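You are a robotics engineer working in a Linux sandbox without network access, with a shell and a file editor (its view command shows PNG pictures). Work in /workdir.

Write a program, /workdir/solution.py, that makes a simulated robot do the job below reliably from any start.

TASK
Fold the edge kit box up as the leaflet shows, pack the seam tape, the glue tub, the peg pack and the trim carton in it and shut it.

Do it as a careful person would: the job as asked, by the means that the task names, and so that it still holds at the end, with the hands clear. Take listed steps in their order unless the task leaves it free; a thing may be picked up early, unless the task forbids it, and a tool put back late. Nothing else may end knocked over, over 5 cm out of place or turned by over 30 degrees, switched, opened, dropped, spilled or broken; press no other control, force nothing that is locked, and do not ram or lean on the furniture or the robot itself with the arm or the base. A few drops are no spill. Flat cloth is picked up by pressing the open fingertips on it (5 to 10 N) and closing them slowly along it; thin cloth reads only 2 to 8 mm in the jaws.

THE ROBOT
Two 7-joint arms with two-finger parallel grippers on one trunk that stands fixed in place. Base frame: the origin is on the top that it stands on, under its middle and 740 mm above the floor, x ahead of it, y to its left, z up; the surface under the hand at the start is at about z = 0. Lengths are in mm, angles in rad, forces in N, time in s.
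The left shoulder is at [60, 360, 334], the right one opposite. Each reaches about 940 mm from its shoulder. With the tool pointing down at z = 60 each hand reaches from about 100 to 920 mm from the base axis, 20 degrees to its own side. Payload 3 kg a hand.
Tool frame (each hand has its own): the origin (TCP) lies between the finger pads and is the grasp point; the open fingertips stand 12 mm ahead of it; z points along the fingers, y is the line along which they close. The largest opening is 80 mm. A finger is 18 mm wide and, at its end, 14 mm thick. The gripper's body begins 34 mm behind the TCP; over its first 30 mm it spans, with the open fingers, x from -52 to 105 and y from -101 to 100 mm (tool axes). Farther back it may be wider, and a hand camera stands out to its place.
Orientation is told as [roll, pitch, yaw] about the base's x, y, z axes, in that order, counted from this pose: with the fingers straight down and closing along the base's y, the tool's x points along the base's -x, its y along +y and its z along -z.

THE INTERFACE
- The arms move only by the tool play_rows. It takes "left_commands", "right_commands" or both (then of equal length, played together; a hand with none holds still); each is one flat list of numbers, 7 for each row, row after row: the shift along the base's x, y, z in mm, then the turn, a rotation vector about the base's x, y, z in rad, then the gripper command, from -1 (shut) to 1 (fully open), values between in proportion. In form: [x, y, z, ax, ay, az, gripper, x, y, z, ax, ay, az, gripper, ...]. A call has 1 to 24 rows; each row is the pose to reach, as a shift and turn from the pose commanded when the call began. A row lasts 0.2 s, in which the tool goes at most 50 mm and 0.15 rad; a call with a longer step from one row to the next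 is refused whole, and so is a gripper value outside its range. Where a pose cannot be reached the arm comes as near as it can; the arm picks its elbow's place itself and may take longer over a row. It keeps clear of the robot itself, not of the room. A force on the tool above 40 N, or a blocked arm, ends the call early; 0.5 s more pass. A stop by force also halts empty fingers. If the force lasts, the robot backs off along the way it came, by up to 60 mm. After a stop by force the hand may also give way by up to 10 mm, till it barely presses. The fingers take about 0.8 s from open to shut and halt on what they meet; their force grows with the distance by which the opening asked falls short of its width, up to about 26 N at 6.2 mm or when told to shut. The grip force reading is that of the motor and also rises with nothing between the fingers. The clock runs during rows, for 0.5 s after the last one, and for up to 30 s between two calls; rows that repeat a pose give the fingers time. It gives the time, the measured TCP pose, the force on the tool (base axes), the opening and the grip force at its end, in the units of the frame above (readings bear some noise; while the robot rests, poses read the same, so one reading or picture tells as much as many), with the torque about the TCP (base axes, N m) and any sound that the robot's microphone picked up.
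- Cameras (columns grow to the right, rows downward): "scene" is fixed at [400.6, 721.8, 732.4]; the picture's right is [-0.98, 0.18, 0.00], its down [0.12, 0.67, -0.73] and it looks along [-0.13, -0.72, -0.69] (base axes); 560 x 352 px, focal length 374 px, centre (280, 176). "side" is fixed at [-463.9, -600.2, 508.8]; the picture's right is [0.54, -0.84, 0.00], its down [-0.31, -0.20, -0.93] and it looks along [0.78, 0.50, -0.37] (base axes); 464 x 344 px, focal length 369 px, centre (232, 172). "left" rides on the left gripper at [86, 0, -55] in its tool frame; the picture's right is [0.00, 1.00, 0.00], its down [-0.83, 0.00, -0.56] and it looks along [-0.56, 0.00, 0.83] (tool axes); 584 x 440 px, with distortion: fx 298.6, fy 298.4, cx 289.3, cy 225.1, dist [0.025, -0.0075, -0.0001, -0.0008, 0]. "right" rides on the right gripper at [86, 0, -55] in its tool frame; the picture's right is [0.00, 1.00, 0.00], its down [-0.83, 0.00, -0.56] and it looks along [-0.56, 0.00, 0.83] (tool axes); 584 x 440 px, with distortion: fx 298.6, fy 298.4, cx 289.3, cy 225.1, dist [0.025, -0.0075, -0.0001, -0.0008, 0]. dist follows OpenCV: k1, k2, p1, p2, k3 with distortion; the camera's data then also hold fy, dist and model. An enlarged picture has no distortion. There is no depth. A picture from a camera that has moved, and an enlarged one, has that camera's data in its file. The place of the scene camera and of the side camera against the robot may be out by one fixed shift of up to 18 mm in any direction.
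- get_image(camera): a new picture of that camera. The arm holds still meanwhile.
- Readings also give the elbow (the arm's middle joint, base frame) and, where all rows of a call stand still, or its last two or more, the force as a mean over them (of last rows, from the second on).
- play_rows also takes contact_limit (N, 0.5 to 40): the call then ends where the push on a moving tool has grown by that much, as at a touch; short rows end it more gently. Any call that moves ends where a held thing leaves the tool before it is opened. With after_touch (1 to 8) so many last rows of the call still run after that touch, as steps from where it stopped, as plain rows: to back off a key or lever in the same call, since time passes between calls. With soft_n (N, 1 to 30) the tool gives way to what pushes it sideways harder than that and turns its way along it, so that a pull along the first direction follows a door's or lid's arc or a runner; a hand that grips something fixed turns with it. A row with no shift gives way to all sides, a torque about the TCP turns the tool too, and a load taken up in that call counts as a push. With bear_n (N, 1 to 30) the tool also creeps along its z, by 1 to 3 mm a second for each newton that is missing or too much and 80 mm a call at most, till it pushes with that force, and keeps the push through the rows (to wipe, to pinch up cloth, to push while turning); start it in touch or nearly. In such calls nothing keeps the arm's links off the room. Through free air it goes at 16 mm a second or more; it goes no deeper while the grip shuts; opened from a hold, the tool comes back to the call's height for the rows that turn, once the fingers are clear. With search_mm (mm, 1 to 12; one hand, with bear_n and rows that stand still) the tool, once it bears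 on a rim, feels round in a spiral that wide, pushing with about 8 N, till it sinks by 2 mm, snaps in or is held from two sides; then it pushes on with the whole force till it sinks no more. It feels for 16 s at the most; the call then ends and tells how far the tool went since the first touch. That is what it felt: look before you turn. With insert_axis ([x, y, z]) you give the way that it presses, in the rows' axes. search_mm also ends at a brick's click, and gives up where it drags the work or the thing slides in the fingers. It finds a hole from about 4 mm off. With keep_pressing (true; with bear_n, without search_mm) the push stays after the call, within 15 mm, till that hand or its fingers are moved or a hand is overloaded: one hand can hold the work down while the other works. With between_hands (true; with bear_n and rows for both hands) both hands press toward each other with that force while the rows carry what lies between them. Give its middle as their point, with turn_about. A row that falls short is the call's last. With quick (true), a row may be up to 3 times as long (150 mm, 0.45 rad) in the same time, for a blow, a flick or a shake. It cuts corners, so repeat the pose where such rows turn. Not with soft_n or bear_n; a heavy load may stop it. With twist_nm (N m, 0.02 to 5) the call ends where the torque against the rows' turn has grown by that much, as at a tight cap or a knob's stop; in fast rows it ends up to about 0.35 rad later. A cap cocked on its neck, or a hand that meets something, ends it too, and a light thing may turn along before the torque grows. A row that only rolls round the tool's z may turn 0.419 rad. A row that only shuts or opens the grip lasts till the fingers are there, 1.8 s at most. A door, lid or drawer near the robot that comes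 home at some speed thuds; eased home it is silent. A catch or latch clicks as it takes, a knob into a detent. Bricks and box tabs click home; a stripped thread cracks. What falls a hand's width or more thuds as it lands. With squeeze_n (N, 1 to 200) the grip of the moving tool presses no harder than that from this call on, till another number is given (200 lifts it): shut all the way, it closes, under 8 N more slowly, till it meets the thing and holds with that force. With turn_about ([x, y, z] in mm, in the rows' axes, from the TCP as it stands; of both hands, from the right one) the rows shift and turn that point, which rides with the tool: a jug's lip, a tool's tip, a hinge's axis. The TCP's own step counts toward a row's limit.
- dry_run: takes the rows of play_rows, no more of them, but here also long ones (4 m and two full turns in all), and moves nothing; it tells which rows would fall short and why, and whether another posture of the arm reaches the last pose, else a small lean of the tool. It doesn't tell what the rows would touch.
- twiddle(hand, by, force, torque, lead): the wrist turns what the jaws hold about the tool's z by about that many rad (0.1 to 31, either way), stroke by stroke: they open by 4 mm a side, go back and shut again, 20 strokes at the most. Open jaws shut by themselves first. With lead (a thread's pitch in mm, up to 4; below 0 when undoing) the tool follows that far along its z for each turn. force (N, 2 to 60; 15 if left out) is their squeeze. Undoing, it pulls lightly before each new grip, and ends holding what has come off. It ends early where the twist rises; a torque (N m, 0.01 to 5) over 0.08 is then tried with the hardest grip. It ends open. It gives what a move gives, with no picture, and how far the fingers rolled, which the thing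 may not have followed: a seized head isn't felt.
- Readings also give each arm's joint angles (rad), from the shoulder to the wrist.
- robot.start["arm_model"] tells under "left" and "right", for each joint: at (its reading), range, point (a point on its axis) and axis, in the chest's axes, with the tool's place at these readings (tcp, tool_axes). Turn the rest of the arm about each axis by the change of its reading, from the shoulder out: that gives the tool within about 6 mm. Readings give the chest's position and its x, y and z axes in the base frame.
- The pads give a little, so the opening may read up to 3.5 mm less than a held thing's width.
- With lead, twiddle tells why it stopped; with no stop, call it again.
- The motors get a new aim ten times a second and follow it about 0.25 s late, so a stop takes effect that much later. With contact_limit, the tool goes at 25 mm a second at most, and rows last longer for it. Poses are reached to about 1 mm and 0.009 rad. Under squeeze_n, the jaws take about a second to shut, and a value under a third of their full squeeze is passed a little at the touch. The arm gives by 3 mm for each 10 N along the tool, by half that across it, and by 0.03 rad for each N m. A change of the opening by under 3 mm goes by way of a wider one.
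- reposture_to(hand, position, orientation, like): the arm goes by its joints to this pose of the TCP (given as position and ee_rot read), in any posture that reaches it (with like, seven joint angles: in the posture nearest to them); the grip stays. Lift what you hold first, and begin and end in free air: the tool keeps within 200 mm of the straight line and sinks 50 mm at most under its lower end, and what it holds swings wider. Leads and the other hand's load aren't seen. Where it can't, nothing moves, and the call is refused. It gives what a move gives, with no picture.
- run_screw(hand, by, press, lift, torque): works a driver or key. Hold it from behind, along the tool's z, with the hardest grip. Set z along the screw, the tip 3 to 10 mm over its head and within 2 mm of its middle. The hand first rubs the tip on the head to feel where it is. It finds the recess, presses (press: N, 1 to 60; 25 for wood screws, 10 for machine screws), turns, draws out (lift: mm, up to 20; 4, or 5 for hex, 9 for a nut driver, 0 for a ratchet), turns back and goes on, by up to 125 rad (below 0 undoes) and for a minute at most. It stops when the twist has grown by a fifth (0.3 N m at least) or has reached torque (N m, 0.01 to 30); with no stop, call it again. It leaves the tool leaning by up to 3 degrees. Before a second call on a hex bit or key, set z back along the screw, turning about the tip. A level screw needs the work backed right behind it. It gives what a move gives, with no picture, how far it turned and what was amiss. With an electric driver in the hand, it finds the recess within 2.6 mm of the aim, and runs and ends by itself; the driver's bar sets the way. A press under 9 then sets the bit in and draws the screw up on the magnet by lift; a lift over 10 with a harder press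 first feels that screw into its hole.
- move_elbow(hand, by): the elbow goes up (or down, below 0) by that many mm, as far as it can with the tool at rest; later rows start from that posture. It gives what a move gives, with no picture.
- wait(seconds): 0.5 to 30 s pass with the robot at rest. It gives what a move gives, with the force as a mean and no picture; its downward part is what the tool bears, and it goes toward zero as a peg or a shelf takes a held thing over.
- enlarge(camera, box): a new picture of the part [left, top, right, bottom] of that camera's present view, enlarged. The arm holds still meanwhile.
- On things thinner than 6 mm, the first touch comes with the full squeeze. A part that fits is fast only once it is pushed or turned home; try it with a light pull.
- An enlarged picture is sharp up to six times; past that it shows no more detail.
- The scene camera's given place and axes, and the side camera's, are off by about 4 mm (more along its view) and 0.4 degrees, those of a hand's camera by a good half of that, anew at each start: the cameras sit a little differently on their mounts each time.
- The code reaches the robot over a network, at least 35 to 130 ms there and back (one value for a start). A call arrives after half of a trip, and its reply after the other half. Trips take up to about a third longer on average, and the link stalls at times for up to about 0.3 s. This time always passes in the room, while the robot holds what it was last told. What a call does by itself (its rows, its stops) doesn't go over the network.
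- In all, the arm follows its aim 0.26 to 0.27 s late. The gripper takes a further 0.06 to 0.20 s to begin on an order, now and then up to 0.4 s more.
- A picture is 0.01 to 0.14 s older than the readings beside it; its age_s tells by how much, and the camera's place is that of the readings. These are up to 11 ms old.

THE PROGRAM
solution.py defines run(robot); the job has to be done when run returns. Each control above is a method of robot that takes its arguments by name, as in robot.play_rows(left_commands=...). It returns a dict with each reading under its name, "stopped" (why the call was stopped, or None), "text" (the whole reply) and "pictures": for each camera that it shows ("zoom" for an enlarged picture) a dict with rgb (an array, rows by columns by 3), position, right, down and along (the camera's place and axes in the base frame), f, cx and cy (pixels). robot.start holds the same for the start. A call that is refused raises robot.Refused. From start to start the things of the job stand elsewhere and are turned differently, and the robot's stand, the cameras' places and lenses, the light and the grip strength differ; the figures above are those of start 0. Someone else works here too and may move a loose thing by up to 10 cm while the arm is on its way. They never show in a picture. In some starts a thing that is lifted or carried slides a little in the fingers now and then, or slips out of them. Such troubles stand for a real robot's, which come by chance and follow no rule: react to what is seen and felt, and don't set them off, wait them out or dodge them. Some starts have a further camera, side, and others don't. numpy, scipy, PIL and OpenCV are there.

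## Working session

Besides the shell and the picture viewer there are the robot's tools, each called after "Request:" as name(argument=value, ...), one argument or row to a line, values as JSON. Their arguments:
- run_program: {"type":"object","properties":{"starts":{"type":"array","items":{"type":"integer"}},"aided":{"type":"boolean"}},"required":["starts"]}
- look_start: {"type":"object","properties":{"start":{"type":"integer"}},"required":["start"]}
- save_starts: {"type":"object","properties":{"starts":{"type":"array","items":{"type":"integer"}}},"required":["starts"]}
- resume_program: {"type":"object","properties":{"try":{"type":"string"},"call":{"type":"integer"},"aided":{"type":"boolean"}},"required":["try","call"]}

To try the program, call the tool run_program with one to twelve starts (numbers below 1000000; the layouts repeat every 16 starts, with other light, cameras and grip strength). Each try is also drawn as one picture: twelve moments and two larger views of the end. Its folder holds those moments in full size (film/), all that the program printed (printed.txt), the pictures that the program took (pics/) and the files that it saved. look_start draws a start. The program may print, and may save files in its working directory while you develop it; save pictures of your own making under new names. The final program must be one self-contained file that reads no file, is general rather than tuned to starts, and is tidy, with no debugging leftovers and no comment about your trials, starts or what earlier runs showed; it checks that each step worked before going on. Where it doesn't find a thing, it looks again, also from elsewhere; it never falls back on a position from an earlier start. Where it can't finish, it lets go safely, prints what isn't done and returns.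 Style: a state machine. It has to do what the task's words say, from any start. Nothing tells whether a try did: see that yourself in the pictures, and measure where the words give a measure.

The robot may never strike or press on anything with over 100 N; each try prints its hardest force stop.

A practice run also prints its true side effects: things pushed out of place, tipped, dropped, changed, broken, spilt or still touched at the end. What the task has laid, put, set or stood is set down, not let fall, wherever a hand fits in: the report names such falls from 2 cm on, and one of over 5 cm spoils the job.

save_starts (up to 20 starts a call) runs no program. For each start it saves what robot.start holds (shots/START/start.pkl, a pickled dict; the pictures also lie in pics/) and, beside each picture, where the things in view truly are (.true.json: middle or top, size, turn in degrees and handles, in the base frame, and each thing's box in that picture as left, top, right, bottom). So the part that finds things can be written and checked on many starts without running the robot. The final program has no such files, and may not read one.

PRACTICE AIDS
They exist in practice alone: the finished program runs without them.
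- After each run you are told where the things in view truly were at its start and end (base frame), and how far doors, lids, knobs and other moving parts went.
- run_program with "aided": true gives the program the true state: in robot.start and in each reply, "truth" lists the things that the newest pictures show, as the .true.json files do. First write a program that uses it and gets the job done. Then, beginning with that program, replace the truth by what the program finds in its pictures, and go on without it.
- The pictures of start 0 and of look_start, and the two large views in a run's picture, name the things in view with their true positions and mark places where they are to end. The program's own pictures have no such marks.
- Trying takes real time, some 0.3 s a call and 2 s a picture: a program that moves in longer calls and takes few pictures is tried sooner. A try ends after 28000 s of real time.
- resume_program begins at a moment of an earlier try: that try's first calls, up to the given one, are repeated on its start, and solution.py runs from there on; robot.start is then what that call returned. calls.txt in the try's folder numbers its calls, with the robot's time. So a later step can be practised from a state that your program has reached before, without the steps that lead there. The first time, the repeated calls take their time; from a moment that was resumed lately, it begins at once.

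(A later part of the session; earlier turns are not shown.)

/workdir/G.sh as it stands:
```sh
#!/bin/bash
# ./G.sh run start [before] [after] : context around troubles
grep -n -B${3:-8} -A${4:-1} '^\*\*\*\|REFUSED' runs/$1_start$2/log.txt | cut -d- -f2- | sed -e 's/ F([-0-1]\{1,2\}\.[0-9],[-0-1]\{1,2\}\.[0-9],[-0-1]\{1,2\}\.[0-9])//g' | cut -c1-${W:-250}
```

Request:
run_program(
  starts=[0,1,2,3,4,5,6,8,10,11],
  aided=true,
)

```text
start 0: the program ran to its end; ended at 175 s after 106 calls; force stops 0; side effects: none; picture: runs/062_start0/film.png
truly, at the start (base frame, mm): edge kit box middle [216.0, 85.0, 2.0], turned 27.0 degrees; seam tape middle [191.0, -189.0, 10.0], turned -6.0 degrees; edge kit box inside top [215.0, 87.0, 3.0], turned 27.0 degrees; glue tub middle [266.0, -281.0, 12.0], turned -82.0 degrees; peg pack middle [83.0, -235.0, 11.0], turned 92.0 degrees; trim carton middle [406.0, -227.0, 10.0], turned 148.0 degrees; box leaflet middle [580.0, 83.0, 133.0], turned -99.0 degrees; fabric bolt middle [464.0, -480.0, 20.0], turned -89.0 degrees; edge kit box right front ear middle [363.0, 40.0, 2.0], turned to -0.0 degrees (shut 90.0, open 0.0); edge kit box inner wall middle [289.0, -59.0, 2.0], turned to 0.0 degrees (shut 90.0, open 0.0); edge kit box wall top middle [276.0, -34.0, 2.0], turned to -0.0 degrees (shut 90.0, open 0.0); edge kit box right side middle [315.0, 135.0, 2.0], turned to 0.0 degrees (shut 90.0, open 0.0); edge kit box front wall middle [264.0, -10.0, 2.0], turned to -0.0 degrees (shut 90.0, open 0.0)
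truly, at the end (base frame, mm): edge kit box middle [216.0, 85.0, 2.0], turned 27.0 degrees; seam tape middle [448.0, -372.0, 10.0], turned -4.0 degrees; edge kit box inside top [215.0, 87.0, 3.0], turned 27.0 degrees; glue tub middle [448.0, -307.0, 12.0], turned -83.0 degrees; peg pack middle [83.0, -235.0, 11.0], turned 92.0 degrees; trim carton middle [372.0, -368.0, 10.0], turned 91.0 degrees; edge kit box inner wall middle [289.0, -59.0, 2.0], turned to 0.0 degrees (shut 90.0, open 0.0); edge kit box wall top middle [276.0, -34.0, 2.0], turned to -0.0 degrees (shut 90.0, open 0.0); edge kit box front wall middle [264.0, -10.0, 2.0], turned to -0.0 degrees (shut 90.0, open 0.0); edge kit box left front ear middle [165.0, -61.0, 2.0], turned to -0.0 degrees (shut 90.0, open 0.0); edge kit box right front ear middle [363.0, 40.0, 2.0], turned to -0.0 degrees (shut 90.0, open 0.0); fabric bolt middle [464.0, 640.0, 20.0], turned -91.0 degrees; edge kit box left side middle [116.0, 35.0, 2.0], turned to 0.0 degrees (shut 90.0, open 0.0); edge kit box right lid wing middle [210.0, 318.0, 2.0], turned to 0.0 degrees (shut 90.0, open 0.0); edge kit box right side middle [315.0, 135.0, 2.0], turned to 0.0 degrees (shut 90.0, open 0.0); box leaflet middle [580.0, 83.0, 133.0], turned -99.0 degrees
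truly, parts that move: edge kit box right front ear turns from 90 (shut) to 0 (open) degrees: -0 at the start, -0 to -0 on the way, -0 at the end; edge kit box inner wall turns from 90 (shut) to 0 (open) degrees: 0 at the start, 0 to 0 on the way, 0 at the end; edge kit box wall top turns from 90 (shut) to 0 (open) degrees: -0 at the start, -0 to -0 on the way, -0 at the end; edge kit box right side turns from 90 (shut) to 0 (open) degrees: 0 at the start, 0 to 0 on the way, 0 at the end; edge kit box front wall turns from 90 (shut) to 0 (open) degrees: -0 at the start, -0 to -0 on the way, -0 at the end; edge kit box right back ear turns from 90 (shut) to 0 (open) degrees: 0 at the start, 0 to 0 on the way, 0 at the end; edge kit box back wall turns from 90 (shut) to 0 (open) degrees: -0 at the start, -0 to -0 on the way, -0 at the end; edge kit box right lid wing turns from 90 (shut) to 0 (open) degrees: 0 at the start, 0 to 0 on the way, 0 at the end
Could not clear the table: the hand does not get at the peg pack.
Could not clear the table: the hand does not get at the peg pack.
Not done: clear the table, fold up the left side, fold up the right side, turn in the right front ear, turn in the left front ear, roll and lock the front wall, turn in the back ears, crease the flap, crease the left wing, crease the right wing, lift the lid, raise the back wall, pack the seam tape, pack the glue tub, pack the peg pack, pack the trim carton, shut the lid.

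start 1: the program ran to its end; ended at 111 s after 63 calls; force stops 0; side effects: none; picture: runs/062_start1/film.png
truly, at the start (base frame, mm): edge kit box middle [246.0, -175.0, 2.0], turned 19.0 degrees; seam tape middle [248.0, -511.0, 10.0], turned 173.0 degrees; edge kit box inside top [245.0, -173.0, 3.0], turned 19.0 degrees; glue tub middle [141.0, -576.0, 12.0], turned -8.0 degrees; peg pack middle [412.0, -487.0, 11.0], turned 135.0 degrees; trim carton middle [255.0, -629.0, 10.0], turned 100.0 degrees; box leaflet middle [570.0, -217.0, 133.0], turned -91.0 degrees; edge kit box right back ear middle [316.0, -39.0, 2.0], turned to 0.0 degrees (shut 90.0, open 0.0); edge kit box inner wall middle [299.0, -328.0, 2.0], turned to 0.0 degrees (shut 90.0, open 0.0); edge kit box right side middle [351.0, -138.0, 2.0], turned to 0.0 degrees (shut 90.0, open 0.0); edge kit box wall top middle [290.0, -302.0, 2.0], turned to -0.0 degrees (shut 90.0, open 0.0); edge kit box right front ear middle [386.0, -240.0, 2.0], turned to -0.0 degrees (shut 90.0, open 0.0); edge kit box right lid wing middle [272.0, 57.0, 2.0], turned to 0.0 degrees (shut 90.0, open 0.0); edge kit box front wall middle [280.0, -275.0, 2.0], turned to -0.0 degrees (shut 90.0, open 0.0); edge kit box left front ear middle [176.0, -313.0, 2.0], turned to -0.0 degrees (shut 90.0, open 0.0); edge kit box back wall middle [211.0, -75.0, 2.0], turned to -0.0 degrees (shut 90.0, open 0.0)
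truly, at the end (base frame, mm): edge kit box middle [246.0, -175.0, 2.0], turned 19.0 degrees; seam tape middle [358.0, -587.0, 10.0], turned 172.0 degrees; edge kit box inside top [245.0, -173.0, 3.0], turned 19.0 degrees; glue tub middle [141.0, -576.0, 12.0], turned -8.0 degrees; peg pack middle [398.0, -481.0, 11.0], turned 135.0 degrees; trim carton middle [255.0, -629.0, 10.0], turned 100.0 degrees; edge kit box right side middle [351.0, -138.0, 2.0], turned to 0.0 degrees (shut 90.0, open 0.0); edge kit box right front ear middle [386.0, -240.0, 2.0], turned to -0.0 degrees (shut 90.0, open 0.0); edge kit box front wall middle [280.0, -275.0, 2.0], turned to -0.0 degrees (shut 90.0, open 0.0); edge kit box right back ear middle [316.0, -39.0, 2.0], turned to 0.0 degrees (shut 90.0, open 0.0); edge kit box wall top middle [290.0, -302.0, 2.0], turned to -0.0 degrees (shut 90.0, open 0.0); edge kit box back wall middle [211.0, -75.0, 2.0], turned to -0.0 degrees (shut 90.0, open 0.0); edge kit box inner wall middle [299.0, -328.0, 2.0], turned to 0.0 degrees (shut 90.0, open 0.0); edge kit box left side middle [141.0, -211.0, 2.0], turned to 0.0 degrees (shut 90.0, open 0.0); box leaflet middle [570.0, -217.0, 133.0], turned -91.0 degrees; edge kit box left front ear middle [176.0, -313.0, 2.0], turned to -0.0 degrees (shut 90.0, open 0.0)
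truly, parts that move: edge kit box right back ear turns from 90 (shut) to 0 (open) degrees: 0 at the start, 0 to 0 on the way, 0 at the end; edge kit box inner wall turns from 90 (shut) to 0 (open) degrees: 0 at the start, 0 to 0 on the way, 0 at the end; edge kit box right side turns from 90 (shut) to 0 (open) degrees: 0 at the start, 0 to 0 on the way, 0 at the end; edge kit box wall top turns from 90 (shut) to 0 (open) degrees: -0 at the start, -0 to -0 on the way, -0 at the end; edge kit box right front ear turns from 90 (shut) to 0 (open) degrees: -0 at the start, -0 to -0 on the way, -0 at the end; edge kit box right lid wing turns from 90 (shut) to 0 (open) degrees: 0 at the start, 0 to 0 on the way, 0 at the end; edge kit box front wall turns from 90 (shut) to 0 (open) degrees: -0 at the start, -0 to -0 on the way, -0 at the end; edge kit box left front ear turns from 90 (shut) to 0 (open) degrees: -0 at the start, -0 to -0 on the way, -0 at the end
Could not clear the table: the fingers find no seam tape to press on.
Could not clear the table: the hand does not get at the glue tub.
Not done: clear the table, fold up the left side, fold up the right side, turn in the right front ear, turn in the left front ear, roll and lock the front wall, turn in the back ears, crease the flap, crease the left wing, crease the right wing, lift the lid, raise the back wall, pack the seam tape, pack the glue tub, pack the peg pack, pack the trim carton, shut the lid.

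start 2: the program ran to its end; ended at 187 s after 108 calls; force stops 1, the hardest at 40 N; side effects: none; picture: runs/062_start2/film.png
truly, at the start (base frame, mm): edge kit box middle [215.0, 113.0, 2.0], turned -25.0 degrees; seam tape middle [340.0, -171.0, 10.0], turned -112.0 degrees; edge kit box inside top [215.0, 114.0, 3.0], turned -25.0 degrees; glue tub middle [84.0, -198.0, 12.0], turned -74.0 degrees; peg pack middle [410.0, -301.0, 11.0], turned -171.0 degrees; trim carton middle [230.0, -270.0, 10.0], turned -180.0 degrees; fabric bolt middle [464.0, -480.0, 20.0], turned -89.0 degrees; box leaflet middle [577.0, 42.0, 133.0], turned -88.0 degrees
truly, at the end (base frame, mm): edge kit box middle [215.0, 113.0, 2.0], turned -25.0 degrees; seam tape middle [372.0, -379.0, 10.0], turned -113.0 degrees; edge kit box inside top [215.0, 114.0, 3.0], turned -25.0 degrees; glue tub middle [452.0, -280.0, 12.0], turned -74.0 degrees; peg pack middle [452.0, -359.0, 11.0], turned -90.0 degrees; trim carton middle [253.0, -252.0, 10.0], turned -179.0 degrees; edge kit box right front ear middle [271.0, -31.0, 2.0], turned to -0.0 degrees (shut 90.0, open 0.0); edge kit box inner wall middle [147.0, -34.0, 2.0], turned to 0.0 degrees (shut 90.0, open 0.0); edge kit box wall top middle [159.0, -9.0, 2.0], turned to -0.0 degrees (shut 90.0, open 0.0); edge kit box lid flap middle [341.0, 389.0, 2.0], turned to 0.0 degrees (shut 90.0, open 0.0); edge kit box front wall middle [170.0, 16.0, 2.0], turned to -0.0 degrees (shut 90.0, open 0.0); fabric bolt middle [464.0, -480.0, 20.0], turned -89.0 degrees; edge kit box right side middle [316.0, 67.0, 2.0], turned to 0.0 degrees (shut 90.0, open 0.0); edge kit box lid middle [301.0, 301.0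, 2.0], turned to 0.0 degrees (shut 90.0, open 0.0); edge kit box right lid wing middle [394.0, 262.0, 2.0], turned to 0.0 degrees (shut 90.0, open 0.0); fabric bolt middle [464.0, 640.0, 20.0], turned -91.0 degrees
truly, parts that move: edge kit box right back ear turns from 90 (shut) to 0 (open) degrees: 0 at the start, 0 to 0 on the way, 0 at the end; edge kit box right lid wing turns from 90 (shut) to 0 (open) degrees: 0 at the start, 0 to 0 on the way, 0 at the end; edge kit box right side turns from 90 (shut) to 0 (open) degrees: 0 at the start, 0 to 0 on the way, 0 at the end; edge kit box back wall turns from 90 (shut) to 0 (open) degrees: -0 at the start, -0 to -0 on the way, -0 at the end; edge kit box lid turns from 90 (shut) to 0 (open) degrees: 0 at the start, 0 to 0 on the way, 0 at the end; edge kit box right front ear turns from 90 (shut) to 0 (open) degrees: -0 at the start, -0 to -0 on the way, -0 at the end; edge kit box lid flap turns from 90 (shut) to 0 (open) degrees: 0 at the start, 0 to 0 on the way, 0 at the end; edge kit box left back ear turns from 90 (shut) to 0 (open) degrees: 0 at the start, 0 to 0 on the way, 0 at the end
Could not clear the table: the trim carton is not where it was.
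Could not clear the table: stopped in row 6 (right hand): the force on the tool passed its limit at 40 N (the readings are from after the stop); the commanded pose is now the measured one.
Not done: clear the table, fold up the left side, fold up the right side, turn in the right front ear, turn in the left front ear, roll and lock the front wall, turn in the back ears, crease the flap, crease the left wing, crease the right wing, lift the lid, raise the back wall, pack the seam tape, pack the glue tub, pack the peg pack, pack the trim carton, shut the lid.

start 3: the program ran to its end; ended at 270 s after 154 calls; force stops 0; side effects: none; picture: runs/062_start3/film.png
truly, at the start (base frame, mm): edge kit box middle [210.0, 135.0, 2.0], turned 2.0 degrees; seam tape middle [400.0, -66.0, 10.0], turned -66.0 degrees; edge kit box inside top [210.0, 136.0, 3.0], turned 2.0 degrees; glue tub middle [193.0, -132.0, 12.0], turned -114.0 degrees; peg pack middle [88.0, -177.0, 11.0], turned -46.0 degrees; trim carton middle [286.0, -130.0, 10.0], turned 150.0 degrees; box leaflet middle [596.0, 262.0, 133.0], turned -84.0 degrees; fabric bolt middle [464.0, -380.0, 20.0], turned -89.0 degrees; edge kit box right side middle [321.0, 139.0, 2.0], turned to 0.0 degrees (shut 90.0, open 0.0); edge kit box right front ear middle [325.0, 31.0, 2.0], turned to -0.0 degrees (shut 90.0, open 0.0); edge kit box right back ear middle [318.0, 244.0, 2.0], turned to 0.0 degrees (shut 90.0, open 0.0)
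truly, at the end (base frame, mm): edge kit box middle [298.0, -26.0, 2.0], turned 7.0 degrees; seam tape middle [455.0, -273.0, 10.0], turned -66.0 degrees; edge kit box inside top [298.0, -24.0, 3.0], turned 7.0 degrees; glue tub middle [497.0, -172.0, 12.0], turned -114.0 degrees; peg pack middle [572.0, -156.0, 11.0], turned -91.0 degrees; trim carton middle [536.0, -244.0, 10.0], turned 89.0 degrees; edge kit box left side middle [188.0, -40.0, 2.0], turned to 2.2 degrees (shut 90.0, open 0.0); edge kit box back wall middle [285.0, 79.0, 2.0], turned to 0.0 degrees (shut 90.0, open 0.0); edge kit box right back ear middle [395.0, 93.0, 2.0], turned to 0.2 degrees (shut 90.0, open 0.0); edge kit box right side middle [408.0, -12.0, 2.0], turned to 0.2 degrees (shut 90.0, open 0.0); edge kit box left front ear middle [201.0, -146.0, 2.0], turned to 0.0 degrees (shut 90.0, open 0.0); edge kit box left back ear middle [175.0, 65.0, 3.0], turned to 0.1 degrees (shut 90.0, open 0.0); edge kit box front wall middle [311.0, -131.0, 2.0], turned to 0.1 degrees (shut 90.0, open 0.0); edge kit box lid middle [273.0, 180.0, 2.0], turned to -0.0 degrees (shut 90.0, open 0.0); edge kit box right lid wing middle [372.0, 195.0, 2.0], turned to 0.1 degrees (shut 90.0, open 0.0); edge kit box right front ear middle [422.0, -119.0, 2.0], turned to 0.2 degrees (shut 90.0, open 0.0)
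truly, parts that move: edge kit box right side turns from 90 (shut) to 0 (open) degrees: 0 at the start, 0 to 0.2 on the way, 0.2 at the end; edge kit box right front ear turns from 90 (shut) to 0 (open) degrees: -0 at the start, -0 to 0.2 on the way, 0.2 at the end; edge kit box right back ear turns from 90 (shut) to 0 (open) degrees: 0 at the start, 0 to 0.2 on the way, 0.2 at the end; edge kit box back wall turns from 90 (shut) to 0 (open) degrees: -0 at the start, -0 to 0.2 on the way, 0 at the end; edge kit box right lid wing turns from 90 (shut) to 0 (open) degrees: 0 at the start, 0 to 0.1 on the way, 0.1 at the end; edge kit box front wall turns from 90 (shut) to 0 (open) degrees: -0 at the start, -0 to 0.1 on the way, 0.1 at the end; edge kit box wall top turns from 90 (shut) to 0 (open) degrees: -0 at the start, -0 to -0 on the way, -0 at the end; edge kit box inner wall turns from 90 (shut) to 0 (open) degrees: 0 at the start, 0 to 0 on the way, -0 at the end
Could not fold up the left side: the edge slipped off the finger.
Could not fold up the left side: the edge slipped off the finger.
Not done: fold up the left side, fold up the right side, turn in the right front ear, turn in the left front ear, roll and lock the front wall, turn in the back ears, crease the flap, crease the left wing, crease the right wing, lift the lid, raise the back wall, pack the seam tape, pack the glue tub, pack the peg pack, pack the trim carton, shut the lid.

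start 4: the program ran to its end; ended at 182 s after 107 calls; force stops 1, the hardest at 40 N; side effects: none; picture: runs/062_start4/film.png
truly, at the start (base frame, mm): edge kit box middle [268.0, 132.0, 2.0], turned 17.0 degrees; seam tape middle [101.0, -47.0, 10.0], turned -33.0 degrees; edge kit box inside top [268.0, 134.0, 3.0], turned 17.0 degrees; glue tub middle [421.0, -131.0, 12.0], turned -4.0 degrees; peg pack middle [264.0, -192.0, 11.0], turned -54.0 degrees; trim carton middle [110.0, -186.0, 10.0], turned -32.0 degrees; box leaflet middle [546.0, 258.0, 133.0], turned -84.0 degrees; fabric bolt middle [414.0, -380.0, 20.0], turned -89.0 degrees; edge kit box right side middle [374.0, 166.0, 2.0], turned to 0.0 degrees (shut 90.0, open 0.0); edge kit box right back ear middle [343.0, 267.0, 2.0], turned to 0.0 degrees (shut 90.0, open 0.0); edge kit box right front ear middle [407.0, 63.0, 2.0], turned to -0.0 degrees (shut 90.0, open 0.0); edge kit box inner wall middle [317.0, -22.0, 2.0], turned to 0.0 degrees (shut 90.0, open 0.0); edge kit box wall top middle [309.0, 4.0, 2.0], turned to -0.0 degrees (shut 90.0, open 0.0)
truly, at the end (base frame, mm): edge kit box middle [268.0, 132.0, 2.0], turned 17.0 degrees; seam tape middle [460.0, -268.0, 10.0], turned -48.0 degrees; edge kit box inside top [268.0, 134.0, 3.0], turned 17.0 degrees; glue tub middle [544.0, -255.0, 12.0], turned -4.0 degrees; peg pack middle [496.0, -178.0, 11.0], turned -90.0 degrees; trim carton middle [153.0, -173.0, 10.0], turned -33.0 degrees; edge kit box left front ear middle [195.0, -3.0, 2.0], turned to -0.0 degrees (shut 90.0, open 0.0); edge kit box inner wall middle [317.0, -22.0, 2.0], turned to 0.0 degrees (shut 90.0, open 0.0); edge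 kit box wall top middle [309.0, 4.0, 2.0], turned to -0.0 degrees (shut 90.0, open 0.0); edge kit box front wall middle [300.0, 31.0, 2.0], turned to -0.0 degrees (shut 90.0, open 0.0); edge kit box left side middle [162.0, 99.0, 2.0], turned to 0.0 degrees (shut 90.0, open 0.0); box leaflet middle [546.0, 258.0, 133.0], turned -84.0 degrees; edge kit box right lid wing middle [301.0, 363.0, 2.0], turned to 0.0 degrees (shut 90.0, open 0.0); fabric bolt middle [414.0, -380.0, 20.0], turned -89.0 degrees; edge kit box right back ear middle [343.0, 267.0, 2.0], turned to 0.0 degrees (shut 90.0, open 0.0); edge kit box right front ear middle [407.0, 63.0, 2.0], turned to -0.0 degrees (shut 90.0, open 0.0)
truly, parts that move: edge kit box right side turns from 90 (shut) to 0 (open) degrees: 0 at the start, 0 to 0 on the way, 0 at the end; edge kit box right back ear turns from 90 (shut) to 0 (open) degrees: 0 at the start, 0 to 0 on the way, 0 at the end; edge kit box right front ear turns from 90 (shut) to 0 (open) degrees: -0 at the start, -0 to -0 on the way, -0 at the end; edge kit box inner wall turns from 90 (shut) to 0 (open) degrees: 0 at the start, 0 to 0 on the way, 0 at the end; edge kit box wall top turns from 90 (shut) to 0 (open) degrees: -0 at the start, -0 to -0 on the way, -0 at the end; edge kit box front wall turns from 90 (shut) to 0 (open) degrees: -0 at the start, -0 to -0 on the way, -0 at the end; edge kit box back wall turns from 90 (shut) to 0 (open) degrees: -0 at the start, -0 to -0 on the way, -0 at the end; edge kit box right lid wing turns from 90 (shut) to 0 (open) degrees: 0 at the start, 0 to 0 on the way, 0 at the end
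Could not clear the table: the trim carton is not where it was.
Could not clear the table: stopped in row 5 (right hand): the force on the tool passed its limit at 40 N (the readings are from after the stop); the commanded pose is now the measured one.
Not done: clear the table, fold up the left side, fold up the right side, turn in the right front ear, turn in the left front ear, roll and lock the front wall, turn in the back ears, crease the flap, crease the left wing, crease the right wing, lift the lid, raise the back wall, pack the seam tape, pack the glue tub, pack the peg pack, pack the trim carton, shut the lid.

start 5: the program ran to its end; ended at 160 s after 94 calls; force stops 0; side effects: none; picture: runs/062_start5/film.png
truly, at the start (base frame, mm): edge kit box middle [216.0, 161.0, 2.0], turned -8.0 degrees; seam tape middle [202.0, -117.0, 10.0], turned -103.0 degrees; edge kit box inside top [216.0, 163.0, 3.0], turned -8.0 degrees; glue tub middle [91.0, -244.0, 12.0], turned 95.0 degrees; peg pack middle [491.0, -75.0, 11.0], turned -17.0 degrees; trim carton middle [363.0, -182.0, 10.0], turned -42.0 degrees; box leaflet middle [585.0, 271.0, 133.0], turned -90.0 degrees; fabric bolt middle [464.0, -380.0, 20.0], turned -89.0 degrees; edge kit box right side middle [326.0, 147.0, 2.0], turned to 0.0 degrees (shut 90.0, open 0.0); edge kit box right back ear middle [340.0, 252.0, 2.0], turned to 0.0 degrees (shut 90.0, open 0.0); edge kit box right front ear middle [312.0, 40.0, 2.0], turned to -0.0 degrees (shut 90.0, open 0.0); edge kit box right lid wing middle [344.0, 357.0, 2.0], turned to 0.0 degrees (shut 90.0, open 0.0)
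truly, at the end (base frame, mm): edge kit box middle [216.0, 161.0, 2.0], turned -8.0 degrees; seam tape middle [500.0, -170.0, 10.0], turned -103.0 degrees; edge kit box inside top [216.0, 163.0, 3.0], turned -8.0 degrees; glue tub middle [91.0, -244.0, 12.0], turned 95.0 degrees; peg pack middle [463.0, -255.0, 11.0], turned -90.0 degrees; trim carton middle [537.0, -243.0, 10.0], turned -89.0 degrees; edge kit box inner wall middle [195.0, 1.0, 2.0], turned to 0.0 degrees (shut 90.0, open 0.0); edge kit box right front ear middle [312.0, 40.0, 2.0], turned to -0.0 degrees (shut 90.0, open 0.0); edge kit box right lid wing middle [344.0, 357.0, 2.0], turned to 0.0 degrees (shut 90.0, open 0.0); box leaflet middle [585.0, 271.0, 133.0], turned -90.0 degrees; edge kit box wall top middle [198.0, 28.0, 2.0], turned to -0.0 degrees (shut 90.0, open 0.0); fabric bolt middle [464.0, -380.0, 20.0], turned -89.0 degrees; edge kit box front wall middle [202.0, 56.0, 2.0], turned to -0.0 degrees (shut 90.0, open 0.0); edge kit box lid flap middle [256.0, 463.0, 2.0], turned to 0.0 degrees (shut 90.0, open 0.0); edge kit box lid middle [243.0, 367.0, 2.0], turned to 0.0 degrees (shut 90.0, open 0.0); edge kit box right back ear middle [340.0, 252.0, 2.0], turned to 0.0 degrees (shut 90.0, open 0.0)
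truly, parts that move: edge kit box right side turns from 90 (shut) to 0 (open) degrees: 0 at the start, 0 to 0 on the way, 0 at the end; edge kit box right back ear turns from 90 (shut) to 0 (open) degrees: 0 at the start, 0 to 0 on the way, 0 at the end; edge kit box right front ear turns from 90 (shut) to 0 (open) degrees: -0 at the start, -0 to -0 on the way, -0 at the end; edge kit box right lid wing turns from 90 (shut) to 0 (open) degrees: 0 at the start, 0 to 0 on the way, 0 at the end; edge kit box back wall turns from 90 (shut) to 0 (open) degrees: -0 at the start, -0 to -0 on the way, -0 at the end; edge kit box front wall turns from 90 (shut) to 0 (open) degrees: -0 at the start, -0 to -0 on the way, -0 at the end; edge kit box wall top turns from 90 (shut) to 0 (open) degrees: -0 at the start, -0 to -0 on the way, -0 at the end; edge kit box inner wall turns from 90 (shut) to 0 (open) degrees: 0 at the start, 0 to 0 on the way, 0 at the end
Could not clear the table: the hand does not get at the glue tub.
Could not clear the table: the hand does not get at the glue tub.
Not done: clear the table, fold up the left side, fold up the right side, turn in the right front ear, turn in the left front ear, roll and lock the front wall, turn in the back ears, crease the flap, crease the left wing, crease the right wing, lift the lid, raise the back wall, pack the seam tape, pack the glue tub, pack the peg pack, pack the trim carton, shut the lid.

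start 6: the program ran to its end; ended at 110 s after 63 calls; force stops 1, the hardest at 40 N; side effects: none; picture: runs/062_start6/film.png
truly, at the start (base frame, mm): edge kit box middle [248.0, -240.0, 2.0], turned 24.0 degrees; seam tape middle [192.0, -581.0, 10.0], turned 39.0 degrees; edge kit box inside top [247.0, -238.0, 3.0], turned 24.0 degrees; glue tub middle [450.0, -432.0, 12.0], turned -145.0 degrees; peg pack middle [79.0, -573.0, 11.0], turned -171.0 degrees; trim carton middle [317.0, -471.0, 10.0], turned -146.0 degrees; box leaflet middle [600.0, -224.0, 133.0], turned -91.0 degrees; edge kit box right side middle [350.0, -195.0, 2.0], turned to 0.0 degrees (shut 90.0, open 0.0); edge kit box right back ear middle [307.0, -98.0, 2.0], turned to 0.0 degrees (shut 90.0, open 0.0); edge kit box right front ear middle [393.0, -293.0, 2.0], turned to -0.0 degrees (shut 90.0, open 0.0); edge kit box right lid wing middle [255.0, -6.0, 2.0], turned to 0.0 degrees (shut 90.0, open 0.0); edge kit box back wall middle [205.0, -143.0, 2.0], turned to -0.0 degrees (shut 90.0, open 0.0); edge kit box front wall middle [291.0, -337.0, 2.0], turned to -0.0 degrees (shut 90.0, open 0.0); edge kit box wall top middle [302.0, -362.0, 2.0], turned to -0.0 degrees (shut 90.0, open 0.0)
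truly, at the end (base frame, mm): edge kit box middle [248.0, -240.0, 2.0], turned 24.0 degrees; seam tape middle [250.0, -605.0, 10.0], turned 39.0 degrees; edge kit box inside top [247.0, -238.0, 3.0], turned 24.0 degrees; glue tub middle [450.0, -432.0, 12.0], turned -145.0 degrees; peg pack middle [16.0, -627.0, 11.0], turned -176.0 degrees; trim carton middle [319.0, -473.0, 10.0], turned -146.0 degrees; edge kit box inner wall middle [313.0, -388.0, 2.0], turned to 0.0 degrees (shut 90.0, open 0.0); edge kit box wall top middle [302.0, -362.0, 2.0], turned to -0.0 degrees (shut 90.0, open 0.0); edge kit box front wall middle [291.0, -337.0, 2.0], turned to -0.0 degrees (shut 90.0, open 0.0); edge kit box left front ear middle [190.0, -383.0, 2.0], turned to -0.0 degrees (shut 90.0, open 0.0); edge kit box right front ear middle [393.0, -293.0, 2.0], turned to -0.0 degrees (shut 90.0, open 0.0); edge kit box left side middle [146.0, -285.0, 2.0], turned to 0.0 degrees (shut 90.0, open 0.0); fabric bolt middle [464.0, 340.0, 20.0], turned -91.0 degrees; edge kit box right side middle [350.0, -195.0, 2.0], turned to 0.0 degrees (shut 90.0, open 0.0); fabric bolt middle [464.0, -780.0, 20.0], turned -89.0 degrees; box leaflet middle [600.0, -224.0, 133.0], turned -91.0 degrees
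truly, parts that move: edge kit box right side turns from 90 (shut) to 0 (open) degrees: 0 at the start, 0 to 0 on the way, 0 at the end; edge kit box right back ear turns from 90 (shut) to 0 (open) degrees: 0 at the start, 0 to 0 on the way, 0 at the end; edge kit box right front ear turns from 90 (shut) to 0 (open) degrees: -0 at the start, -0 to -0 on the way, -0 at the end; edge kit box right lid wing turns from 90 (shut) to 0 (open) degrees: 0 at the start, 0 to 0 on the way, 0 at the end; edge kit box back wall turns from 90 (shut) to 0 (open) degrees: -0 at the start, -0 to -0 on the way, -0 at the end; edge kit box front wall turns from 90 (shut) to 0 (open) degrees: -0 at the start, -0 to -0 on the way, -0 at the end; edge kit box wall top turns from 90 (shut) to 0 (open) degrees: -0 at the start, -0 to -0 on the way, -0 at the end; edge kit box inner wall turns from 90 (shut) to 0 (open) degrees: 0 at the start, 0 to 0 on the way, 0 at the end
Could not clear the table: the fingers find no peg pack to press on.
Could not clear the table: stopped in row 3 (right hand): the force on the tool passed its limit at 40 N (the readings are from after the stop); the commanded pose is now the measured one.
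Not done: clear the table, fold up the left side, fold up the right side, turn in the right front ear, turn in the left front ear, roll and lock the front wall, turn in the back ears, crease the flap, crease the left wing, crease the right wing, lift the lid, raise the back wall, pack the seam tape, pack the glue tub, pack the peg pack, pack the trim carton, shut the lid.

start 8: the program ran to its end; ended at 81 s after 52 calls; force stops 2, the hardest at 40 N; side effects: none; picture: runs/062_start8/film.png
truly, at the start (base frame, mm): edge kit box middle [211.0, 160.0, 2.0], turned 6.0 degrees; seam tape middle [334.0, -270.0, 10.0], turned -30.0 degrees; edge kit box inside top [210.0, 161.0, 3.0], turned 6.0 degrees; glue tub middle [98.0, -51.0, 12.0], turned 179.0 degrees; peg pack middle [213.0, -150.0, 11.0], turned 180.0 degrees; trim carton middle [59.0, -200.0, 10.0], turned -179.0 degrees; box leaflet middle [567.0, 170.0, 133.0], turned -90.0 degrees; fabric bolt middle [414.0, -430.0, 20.0], turned -89.0 degrees; edge kit box right side middle [321.0, 172.0, 2.0], turned to 0.0 degrees (shut 90.0, open 0.0); edge kit box right front ear middle [333.0, 65.0, 2.0], turned to -0.0 degrees (shut 90.0, open 0.0); edge kit box right back ear middle [309.0, 277.0, 2.0], turned to 0.0 degrees (shut 90.0, open 0.0); edge kit box right lid wing middle [288.0, 380.0, 2.0], turned to 0.0 degrees (shut 90.0, open 0.0)
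truly, at the end (base frame, mm): edge kit box middle [211.0, 160.0, 2.0], turned 6.0 degrees; seam tape middle [340.0, -268.0, 10.0], turned -30.0 degrees; edge kit box inside top [210.0, 161.0, 3.0], turned 6.0 degrees; glue tub middle [98.0, -51.0, 12.0], turned 179.0 degrees; peg pack middle [213.0, -150.0, 11.0], turned 180.0 degrees; trim carton middle [59.0, -200.0, 10.0], turned -179.0 degrees; fabric bolt middle [414.0, -430.0, 20.0], turned -89.0 degrees; edge kit box right lid wing middle [288.0, 380.0, 2.0], turned to 0.0 degrees (shut 90.0, open 0.0); edge kit box inner wall middle [228.0, -1.0, 2.0], turned to 0.0 degrees (shut 90.0, open 0.0); edge kit box right back ear middle [309.0, 277.0, 2.0], turned to 0.0 degrees (shut 90.0, open 0.0); edge kit box wall top middle [225.0, 26.0, 2.0], turned to -0.0 degrees (shut 90.0, open 0.0); edge kit box right front ear middle [333.0, 65.0, 2.0], turned to -0.0 degrees (shut 90.0, open 0.0); box leaflet middle [567.0, 170.0, 133.0], turned -90.0 degrees; edge kit box lid middle [188.0, 366.0, 2.0], turned to 0.0 degrees (shut 90.0, open 0.0); edge kit box front wall middle [222.0, 54.0, 2.0], turned to -0.0 degrees (shut 90.0, open 0.0); edge kit box lid flap middle [177.0, 462.0, 2.0], turned to 0.0 degrees (shut 90.0, open 0.0)
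truly, parts that move: edge kit box right side turns from 90 (shut) to 0 (open) degrees: 0 at the start, 0 to 0 on the way, 0 at the end; edge kit box right front ear turns from 90 (shut) to 0 (open) degrees: -0 at the start, -0 to -0 on the way, -0 at the end; edge kit box right back ear turns from 90 (shut) to 0 (open) degrees: 0 at the start, 0 to 0 on the way, 0 at the end; edge kit box right lid wing turns from 90 (shut) to 0 (open) degrees: 0 at the start, 0 to 0 on the way, 0 at the end; edge kit box front wall turns from 90 (shut) to 0 (open) degrees: -0 at the start, -0 to -0 on the way, -0 at the end; edge kit box wall top turns from 90 (shut) to 0 (open) degrees: -0 at the start, -0 to -0 on the way, -0 at the end; edge kit box inner wall turns from 90 (shut) to 0 (open) degrees: 0 at the start, 0 to 0 on the way, 0 at the end; edge kit box back wall turns from 90 (shut) to 0 (open) degrees: -0 at the start, -0 to -0 on the way, -0 at the end
Could not clear the table: stopped in row 3 (right hand): the force on the tool passed its limit at 40 N (the readings are from after the stop); the commanded pose is now the measured one.
Could not clear the table: stopped in row 4 (right hand): the force on the tool passed its limit at 40 N (the readings are from after the stop); the commanded pose is now the measured one.
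Not done: clear the table, fold up the left side, fold up the right side, turn in the right front ear, turn in the left front ear, roll and lock the front wall, turn in the back ears, crease the flap, crease the left wing, crease the right wing, lift the lid, raise the back wall, pack the seam tape, pack the glue tub, pack the peg pack, pack the trim carton, shut the lid.

start 10: the program ran to its end; ended at 102 s after 62 calls; force stops 2, the hardest at 40 N; side effects: none; picture: runs/062_start10/film.png
truly, at the start (base frame, mm): edge kit box middle [215.0, 172.0, 2.0], turned -2.0 degrees; seam tape middle [43.0, -121.0, 10.0], turned 37.0 degrees; edge kit box inside top [215.0, 174.0, 3.0], turned -2.0 degrees; glue tub middle [254.0, -109.0, 12.0], turned -107.0 degrees; peg pack middle [298.0, -269.0, 11.0], turned -113.0 degrees; trim carton middle [3.0, -223.0, 10.0], turned 152.0 degrees; box leaflet middle [520.0, 246.0, 133.0], turned -80.0 degrees; fabric bolt middle [414.0, -430.0, 20.0], turned -89.0 degrees; edge kit box right side middle [326.0, 169.0, 2.0], turned to 0.0 degrees (shut 90.0, open 0.0); edge kit box right front ear middle [322.0, 61.0, 2.0], turned to -0.0 degrees (shut 90.0, open 0.0); edge kit box right back ear middle [329.0, 275.0, 2.0], turned to 0.0 degrees (shut 90.0, open 0.0)
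truly, at the end (base frame, mm): edge kit box middle [215.0, 172.0, 2.0], turned -2.0 degrees; seam tape middle [43.0, -121.0, 10.0], turned 37.0 degrees; edge kit box inside top [215.0, 174.0, 3.0], turned -2.0 degrees; glue tub middle [393.0, -326.0, 12.0], turned -107.0 degrees; peg pack middle [298.0, -269.0, 11.0], turned -113.0 degrees; trim carton middle [3.0, -223.0, 10.0], turned 152.0 degrees; edge kit box left front ear middle [100.0, 68.0, 2.0], turned to -0.0 degrees (shut 90.0, open 0.0); edge kit box inner wall middle [210.0, 11.0, 2.0], turned to 0.0 degrees (shut 90.0, open 0.0); edge kit box wall top middle [211.0, 38.0, 2.0], turned to -0.0 degrees (shut 90.0, open 0.0); edge kit box front wall middle [211.0, 66.0, 2.0], turned to -0.0 degrees (shut 90.0, open 0.0); box leaflet middle [520.0, 246.0, 133.0], turned -80.0 degrees; edge kit box right lid wing middle [322.0, 380.0, 2.0], turned to 0.0 degrees (shut 90.0, open 0.0); edge kit box left side middle [104.0, 176.0, 2.0], turned to 0.0 degrees (shut 90.0, open 0.0); edge kit box right back ear middle [329.0, 275.0, 2.0], turned to 0.0 degrees (shut 90.0, open 0.0); edge kit box lid flap middle [224.0, 476.0, 2.0], turned to 0.0 degrees (shut 90.0, open 0.0); edge kit box lid middle [221.0, 379.0, 2.0], turned to 0.0 degrees (shut 90.0, open 0.0)
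truly, parts that move: edge kit box right side turns from 90 (shut) to 0 (open) degrees: 0 at the start, 0 to 0 on the way, 0 at the end; edge kit box right front ear turns from 90 (shut) to 0 (open) degrees: -0 at the start, -0 to -0 on the way, -0 at the end; edge kit box right back ear turns from 90 (shut) to 0 (open) degrees: 0 at the start, 0 to 0 on the way, 0 at the end; edge kit box front wall turns from 90 (shut) to 0 (open) degrees: -0 at the start, -0 to -0 on the way, -0 at the end; edge kit box wall top turns from 90 (shut) to 0 (open) degrees: -0 at the start, -0 to -0 on the way, -0 at the end; edge kit box back wall turns from 90 (shut) to 0 (open) degrees: -0 at the start, -0 to -0 on the way, -0 at the end; edge kit box inner wall turns from 90 (shut) to 0 (open) degrees: 0 at the start, 0 to 0 on the way, 0 at the end; edge kit box right lid wing turns from 90 (shut) to 0 (open) degrees: 0 at the start, 0 to 0 on the way, 0 at the end
Could not clear the table: stopped in row 6 (right hand): the force on the tool passed its limit at 40 N (the readings are from after the stop); the commanded pose is now the measured one.
Could not clear the table: stopped in row 6 (right hand): the force on the tool passed its limit at 40 N (the readings are from after the stop); the commanded pose is now the measured one.
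Not done: clear the table, fold up the left side, fold up the right side, turn in the right front ear, turn in the left front ear, roll and lock the front wall, turn in the back ears, crease the flap, crease the left wing, crease the right wing, lift the lid, raise the back wall, pack the seam tape, pack the glue tub, pack the peg pack, pack the trim carton, shut the lid.

start 11: the program ran to its end; ended at 456 s after 237 calls; force stops 0; side effects: none; picture: runs/062_start11/film.png
truly, at the start (base frame, mm): edge kit box middle [210.0, 52.0, 2.0], turned 14.0 degrees; seam tape middle [384.0, -320.0, 10.0], turned 88.0 degrees; edge kit box inside top [210.0, 54.0, 3.0], turned 14.0 degrees; glue tub middle [221.0, -271.0, 12.0], turned 27.0 degrees; peg pack middle [321.0, -193.0, 11.0], turned -77.0 degrees; trim carton middle [433.0, -158.0, 10.0], turned -101.0 degrees; fabric bolt middle [464.0, -480.0, 20.0], turned -89.0 degrees; box leaflet middle [579.0, 142.0, 133.0], turned -98.0 degrees; edge kit box right front ear middle [343.0, -26.0, 2.0], turned to -0.0 degrees (shut 90.0, open 0.0); edge kit box right side middle [318.0, 78.0, 2.0], turned to 0.0 degrees (shut 90.0, open 0.0); edge kit box right back ear middle [293.0, 181.0, 2.0], turned to 0.0 degrees (shut 90.0, open 0.0)
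truly, at the end (base frame, mm): edge kit box middle [261.0, 2.0, 2.0], turned 29.0 degrees; seam tape middle [371.0, -378.0, 10.0], turned 89.0 degrees; edge kit box inside top [260.0, 3.0, 3.0], turned 29.0 degrees; glue tub middle [452.0, -279.0, 12.0], turned 27.0 degrees; peg pack middle [452.0, -357.0, 11.0], turned -90.0 degrees; trim carton middle [524.0, -365.0, 10.0], turned -90.0 degrees; edge kit box inner wall middle [338.0, -139.0, 14.0], turned to 1.1 degrees (shut 90.0, open 0.0); edge kit box left side middle [182.0, -42.0, 26.0], turned to 81.0 degrees (shut 90.0, open 0.0); edge kit box left back ear middle [131.0, 51.0, 26.0], turned to -0.8 degrees (shut 90.0, open 0.0); edge kit box wall top middle [325.0, -116.0, 9.0], turned to 1.0 degrees (shut 90.0, open 0.0); edge kit box back wall middle [210.0, 95.0, 2.0], turned to 0.1 degrees (shut 90.0, open 0.0); edge kit box right front ear middle [355.0, -42.0, 30.0], turned to 80.8 degrees (shut 90.0, open 0.0); edge kit box left front ear middle [246.0, -100.0, 30.0], turned to 81.5 degrees (shut 90.0, open 0.0); edge kit box front wall middle [312.0, -91.0, 5.0], turned to 8.5 degrees (shut 90.0, open 0.0); edge kit box right side middle [340.0, 45.0, 26.0], turned to 81.9 degrees (shut 90.0, open 0.0); edge kit box right back ear middle [290.0, 138.0, 26.0], turned to -0.9 degrees (shut 90.0, open 0.0)
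truly, parts that move: edge kit box right front ear turns from 90 (shut) to 0 (open) degrees: -0 at the start, -12.5 to 140.7 on the way, 80.8 at the end; edge kit box right side turns from 90 (shut) to 0 (open) degrees: 0 at the start, 0 to 140.5 on the way, 81.9 at the end; edge kit box right back ear turns from 90 (shut) to 0 (open) degrees: 0 at the start, -12.5 to 0.3 on the way, -0.9 at the end; edge kit box right lid wing turns from 90 (shut) to 0 (open) degrees: 0 at the start, 0 to 0.1 on the way, 0.1 at the end; edge kit box back wall turns from 90 (shut) to 0 (open) degrees: -0 at the start, -0 to 0.3 on the way, 0.1 at the end; edge kit box inner wall turns from 90 (shut) to 0 (open) degrees: 0 at the start, 0 to 8.6 on the way, 1.1 at the end; edge kit box wall top turns from 90 (shut) to 0 (open) degrees: -0 at the start, -0 to 9.7 on the way, 1 at the end; edge kit box lid turns from 90 (shut) to 0 (open) degrees: 0 at the start, -0.3 to 0 on the way, 0 at the end
Could not roll and lock the front wall: the edge slipped off the finger.
Could not roll and lock the front wall: the edge slipped off the finger.
Not done: roll and lock the front wall, turn in the back ears, crease the flap, crease the left wing, crease the right wing, lift the lid, raise the back wall, pack the seam tape, pack the glue tub, pack the peg pack, pack the trim carton, shut the lid.
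```

```bash
cd /workdir && for s in 8 2; do echo "## $s"; W=190 ./G.sh 062 $s 7 0 | head -18 | sed -e 's/(the readings.*//'; done; for s in 0 5 1; do echo "## $s"; grep "dry" runs/062_start$s/log.txt | grep -v '\[\]' | cut -d' ' -f4- | cut -c1-150 | sed 's/short by.*//' | sort | uniq -c | sort -rn | head -3; done
```

```text
## 8
17 first_reachable:4<get_at:10 dry []
18 t27 come_over:1<drag:3   R(342.3,-268.0,129.0) w27.7 |  
  SPOT seam tape 1.82 (335.0,-270.0,0.0) moved(3.0,-2.0) err(1.0,0.0) 0 z[0.0, 19.0] tilt0 pic [(19, 'right')]
20 t30 drag:4<get_at:12   R(326.4,-269.9,27.9) w27.7 |  
21 t32 drag:5<get_at:12   R(327.2,-269.9,20.7) w27.7 |   touch
22 t33 drag:7<get_at:12   R(326.9,-270.2,20.6) F(-0.5,0.1,3.7) w27.7 |  
23 t34 drag:8<get_at:12   R(330.7,-268.4,21.1) w27.7 |   STOP stopped in row 3 (right hand): the force on the tool passed its limit at 40 N 
20:*** TROUBLE in clear the table: stopped in row 3 (right hand): the force on the tool passed its limit at 40 N 
-
44 first_reachable:4<get_at:10 dry []
45 t69 come_over:1<drag:3   R(347.1,-272.1,129.0) w28.2 |  
  SPOT seam tape 1.83 (335.0,-270.0,0.0) moved(-1.0,2.0) err(0.0,0.0) 0 z[0.0, 19.0] tilt0 pic [(46, 'right')]
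47 t71 drag:4<get_at:12   R(327.0,-268.6,28.2) w28.2 |  
48 t73 drag:5<get_at:12   R(327.9,-269.2,21.0) w28.2 |   touch
49 t74 drag:7<get_at:12   R(327.4,-269.5,20.9) F(-0.9,0.1,4.6) w28.1 |  
50 t76 drag:8<get_at:12   R(336.7,-266.6,20.9) w28.2 |   STOP stopped in row 4 (right hand): the force on the tool passed its limit at 40 N 
40:*** TROUBLE in clear the table: stopped in row 4 (right hand): the force on the tool passed its limit at 40 N 
## 2
  SPOT trim carton 1.21 (229.0,-271.0,0.0) moved(1.0,-3.0) err(-1.0,-1.0) 0 z[0.0, 20.0] tilt0 pic [(73, 'right')]
74 t133 drag:4<get_at:12   R(221.8,-271.8,32.2) w13.6 |  
75 t134 drag:5<get_at:12   R(222.7,-271.9,24.8) w13.6 |   touch
76 t136 drag:7<get_at:12   R(222.0,-272.4,24.6) F(-0.7,-0.2,4.3) w13.6 |  
77 t139 drag:8<get_at:12   R(320.6,-205.6,17.8) w13.6 |  
78 t142 leave:3<drag:9   R(320.8,-205.6,133.9) w13.6 |  
  SPOT trim carton 0.80 (243.0,-260.0,0.0) moved(-85.0,-56.0) err(1.0,1.0) -1 z[0.0, 20.0] tilt0 pic [(79, 'right')]
76:*** TROUBLE in clear the table: the trim carton is not where it was
-
100 first_reachable:4<get_at:10 dry []
101 t175 come_over:1<drag:3   R(282.2,-249.2,122.4) w17.9 |  
  SPOT trim carton 1.26 (243.0,-262.0,0.0) moved(-1.0,-2.0) err(1.0,-1.0) -1 z[0.0, 20.0] tilt0 pic [(102, 'right')]
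103 t177 drag:4<get_at:12   R(235.0,-263.8,31.5) w14.0 |  
104 t179 drag:5<get_at:12   R(235.5,-263.7,24.1) w14.0 |   touch
105 t180 drag:7<get_at:12   R(234.7,-263.6,24.2) F(-0.0,-0.4,3.3) w14.0 |  
106 t182 drag:8<get_at:12   R(262.3,-244.2,24.0) w14.0 |   STOP stopped in row 6 (right hand): the force on the tool passed its limit at 40 N 
96:*** TROUBLE in clear the table: stopped in row 6 (right hand): the force on the tool passed its limit at 40 N 
## 0
      4 [('right hand would fall short', "row 8, 9, 10 (row 8: the arm would meet the robot's body; 
      2 [('right hand would fall short', 'row 8, 9, 10 (row 8: joint 4 at its end (1 is at the shoulder); 
## 5
      3 [('right hand would fall short', 'row 8, 9, 10 (row 8: joint 4 at its end (1 is at the shoulder); 
      3 [('right hand would fall short', "row 8, 9, 10 (row 8: the arm would meet the robot's body; 
## 1
```

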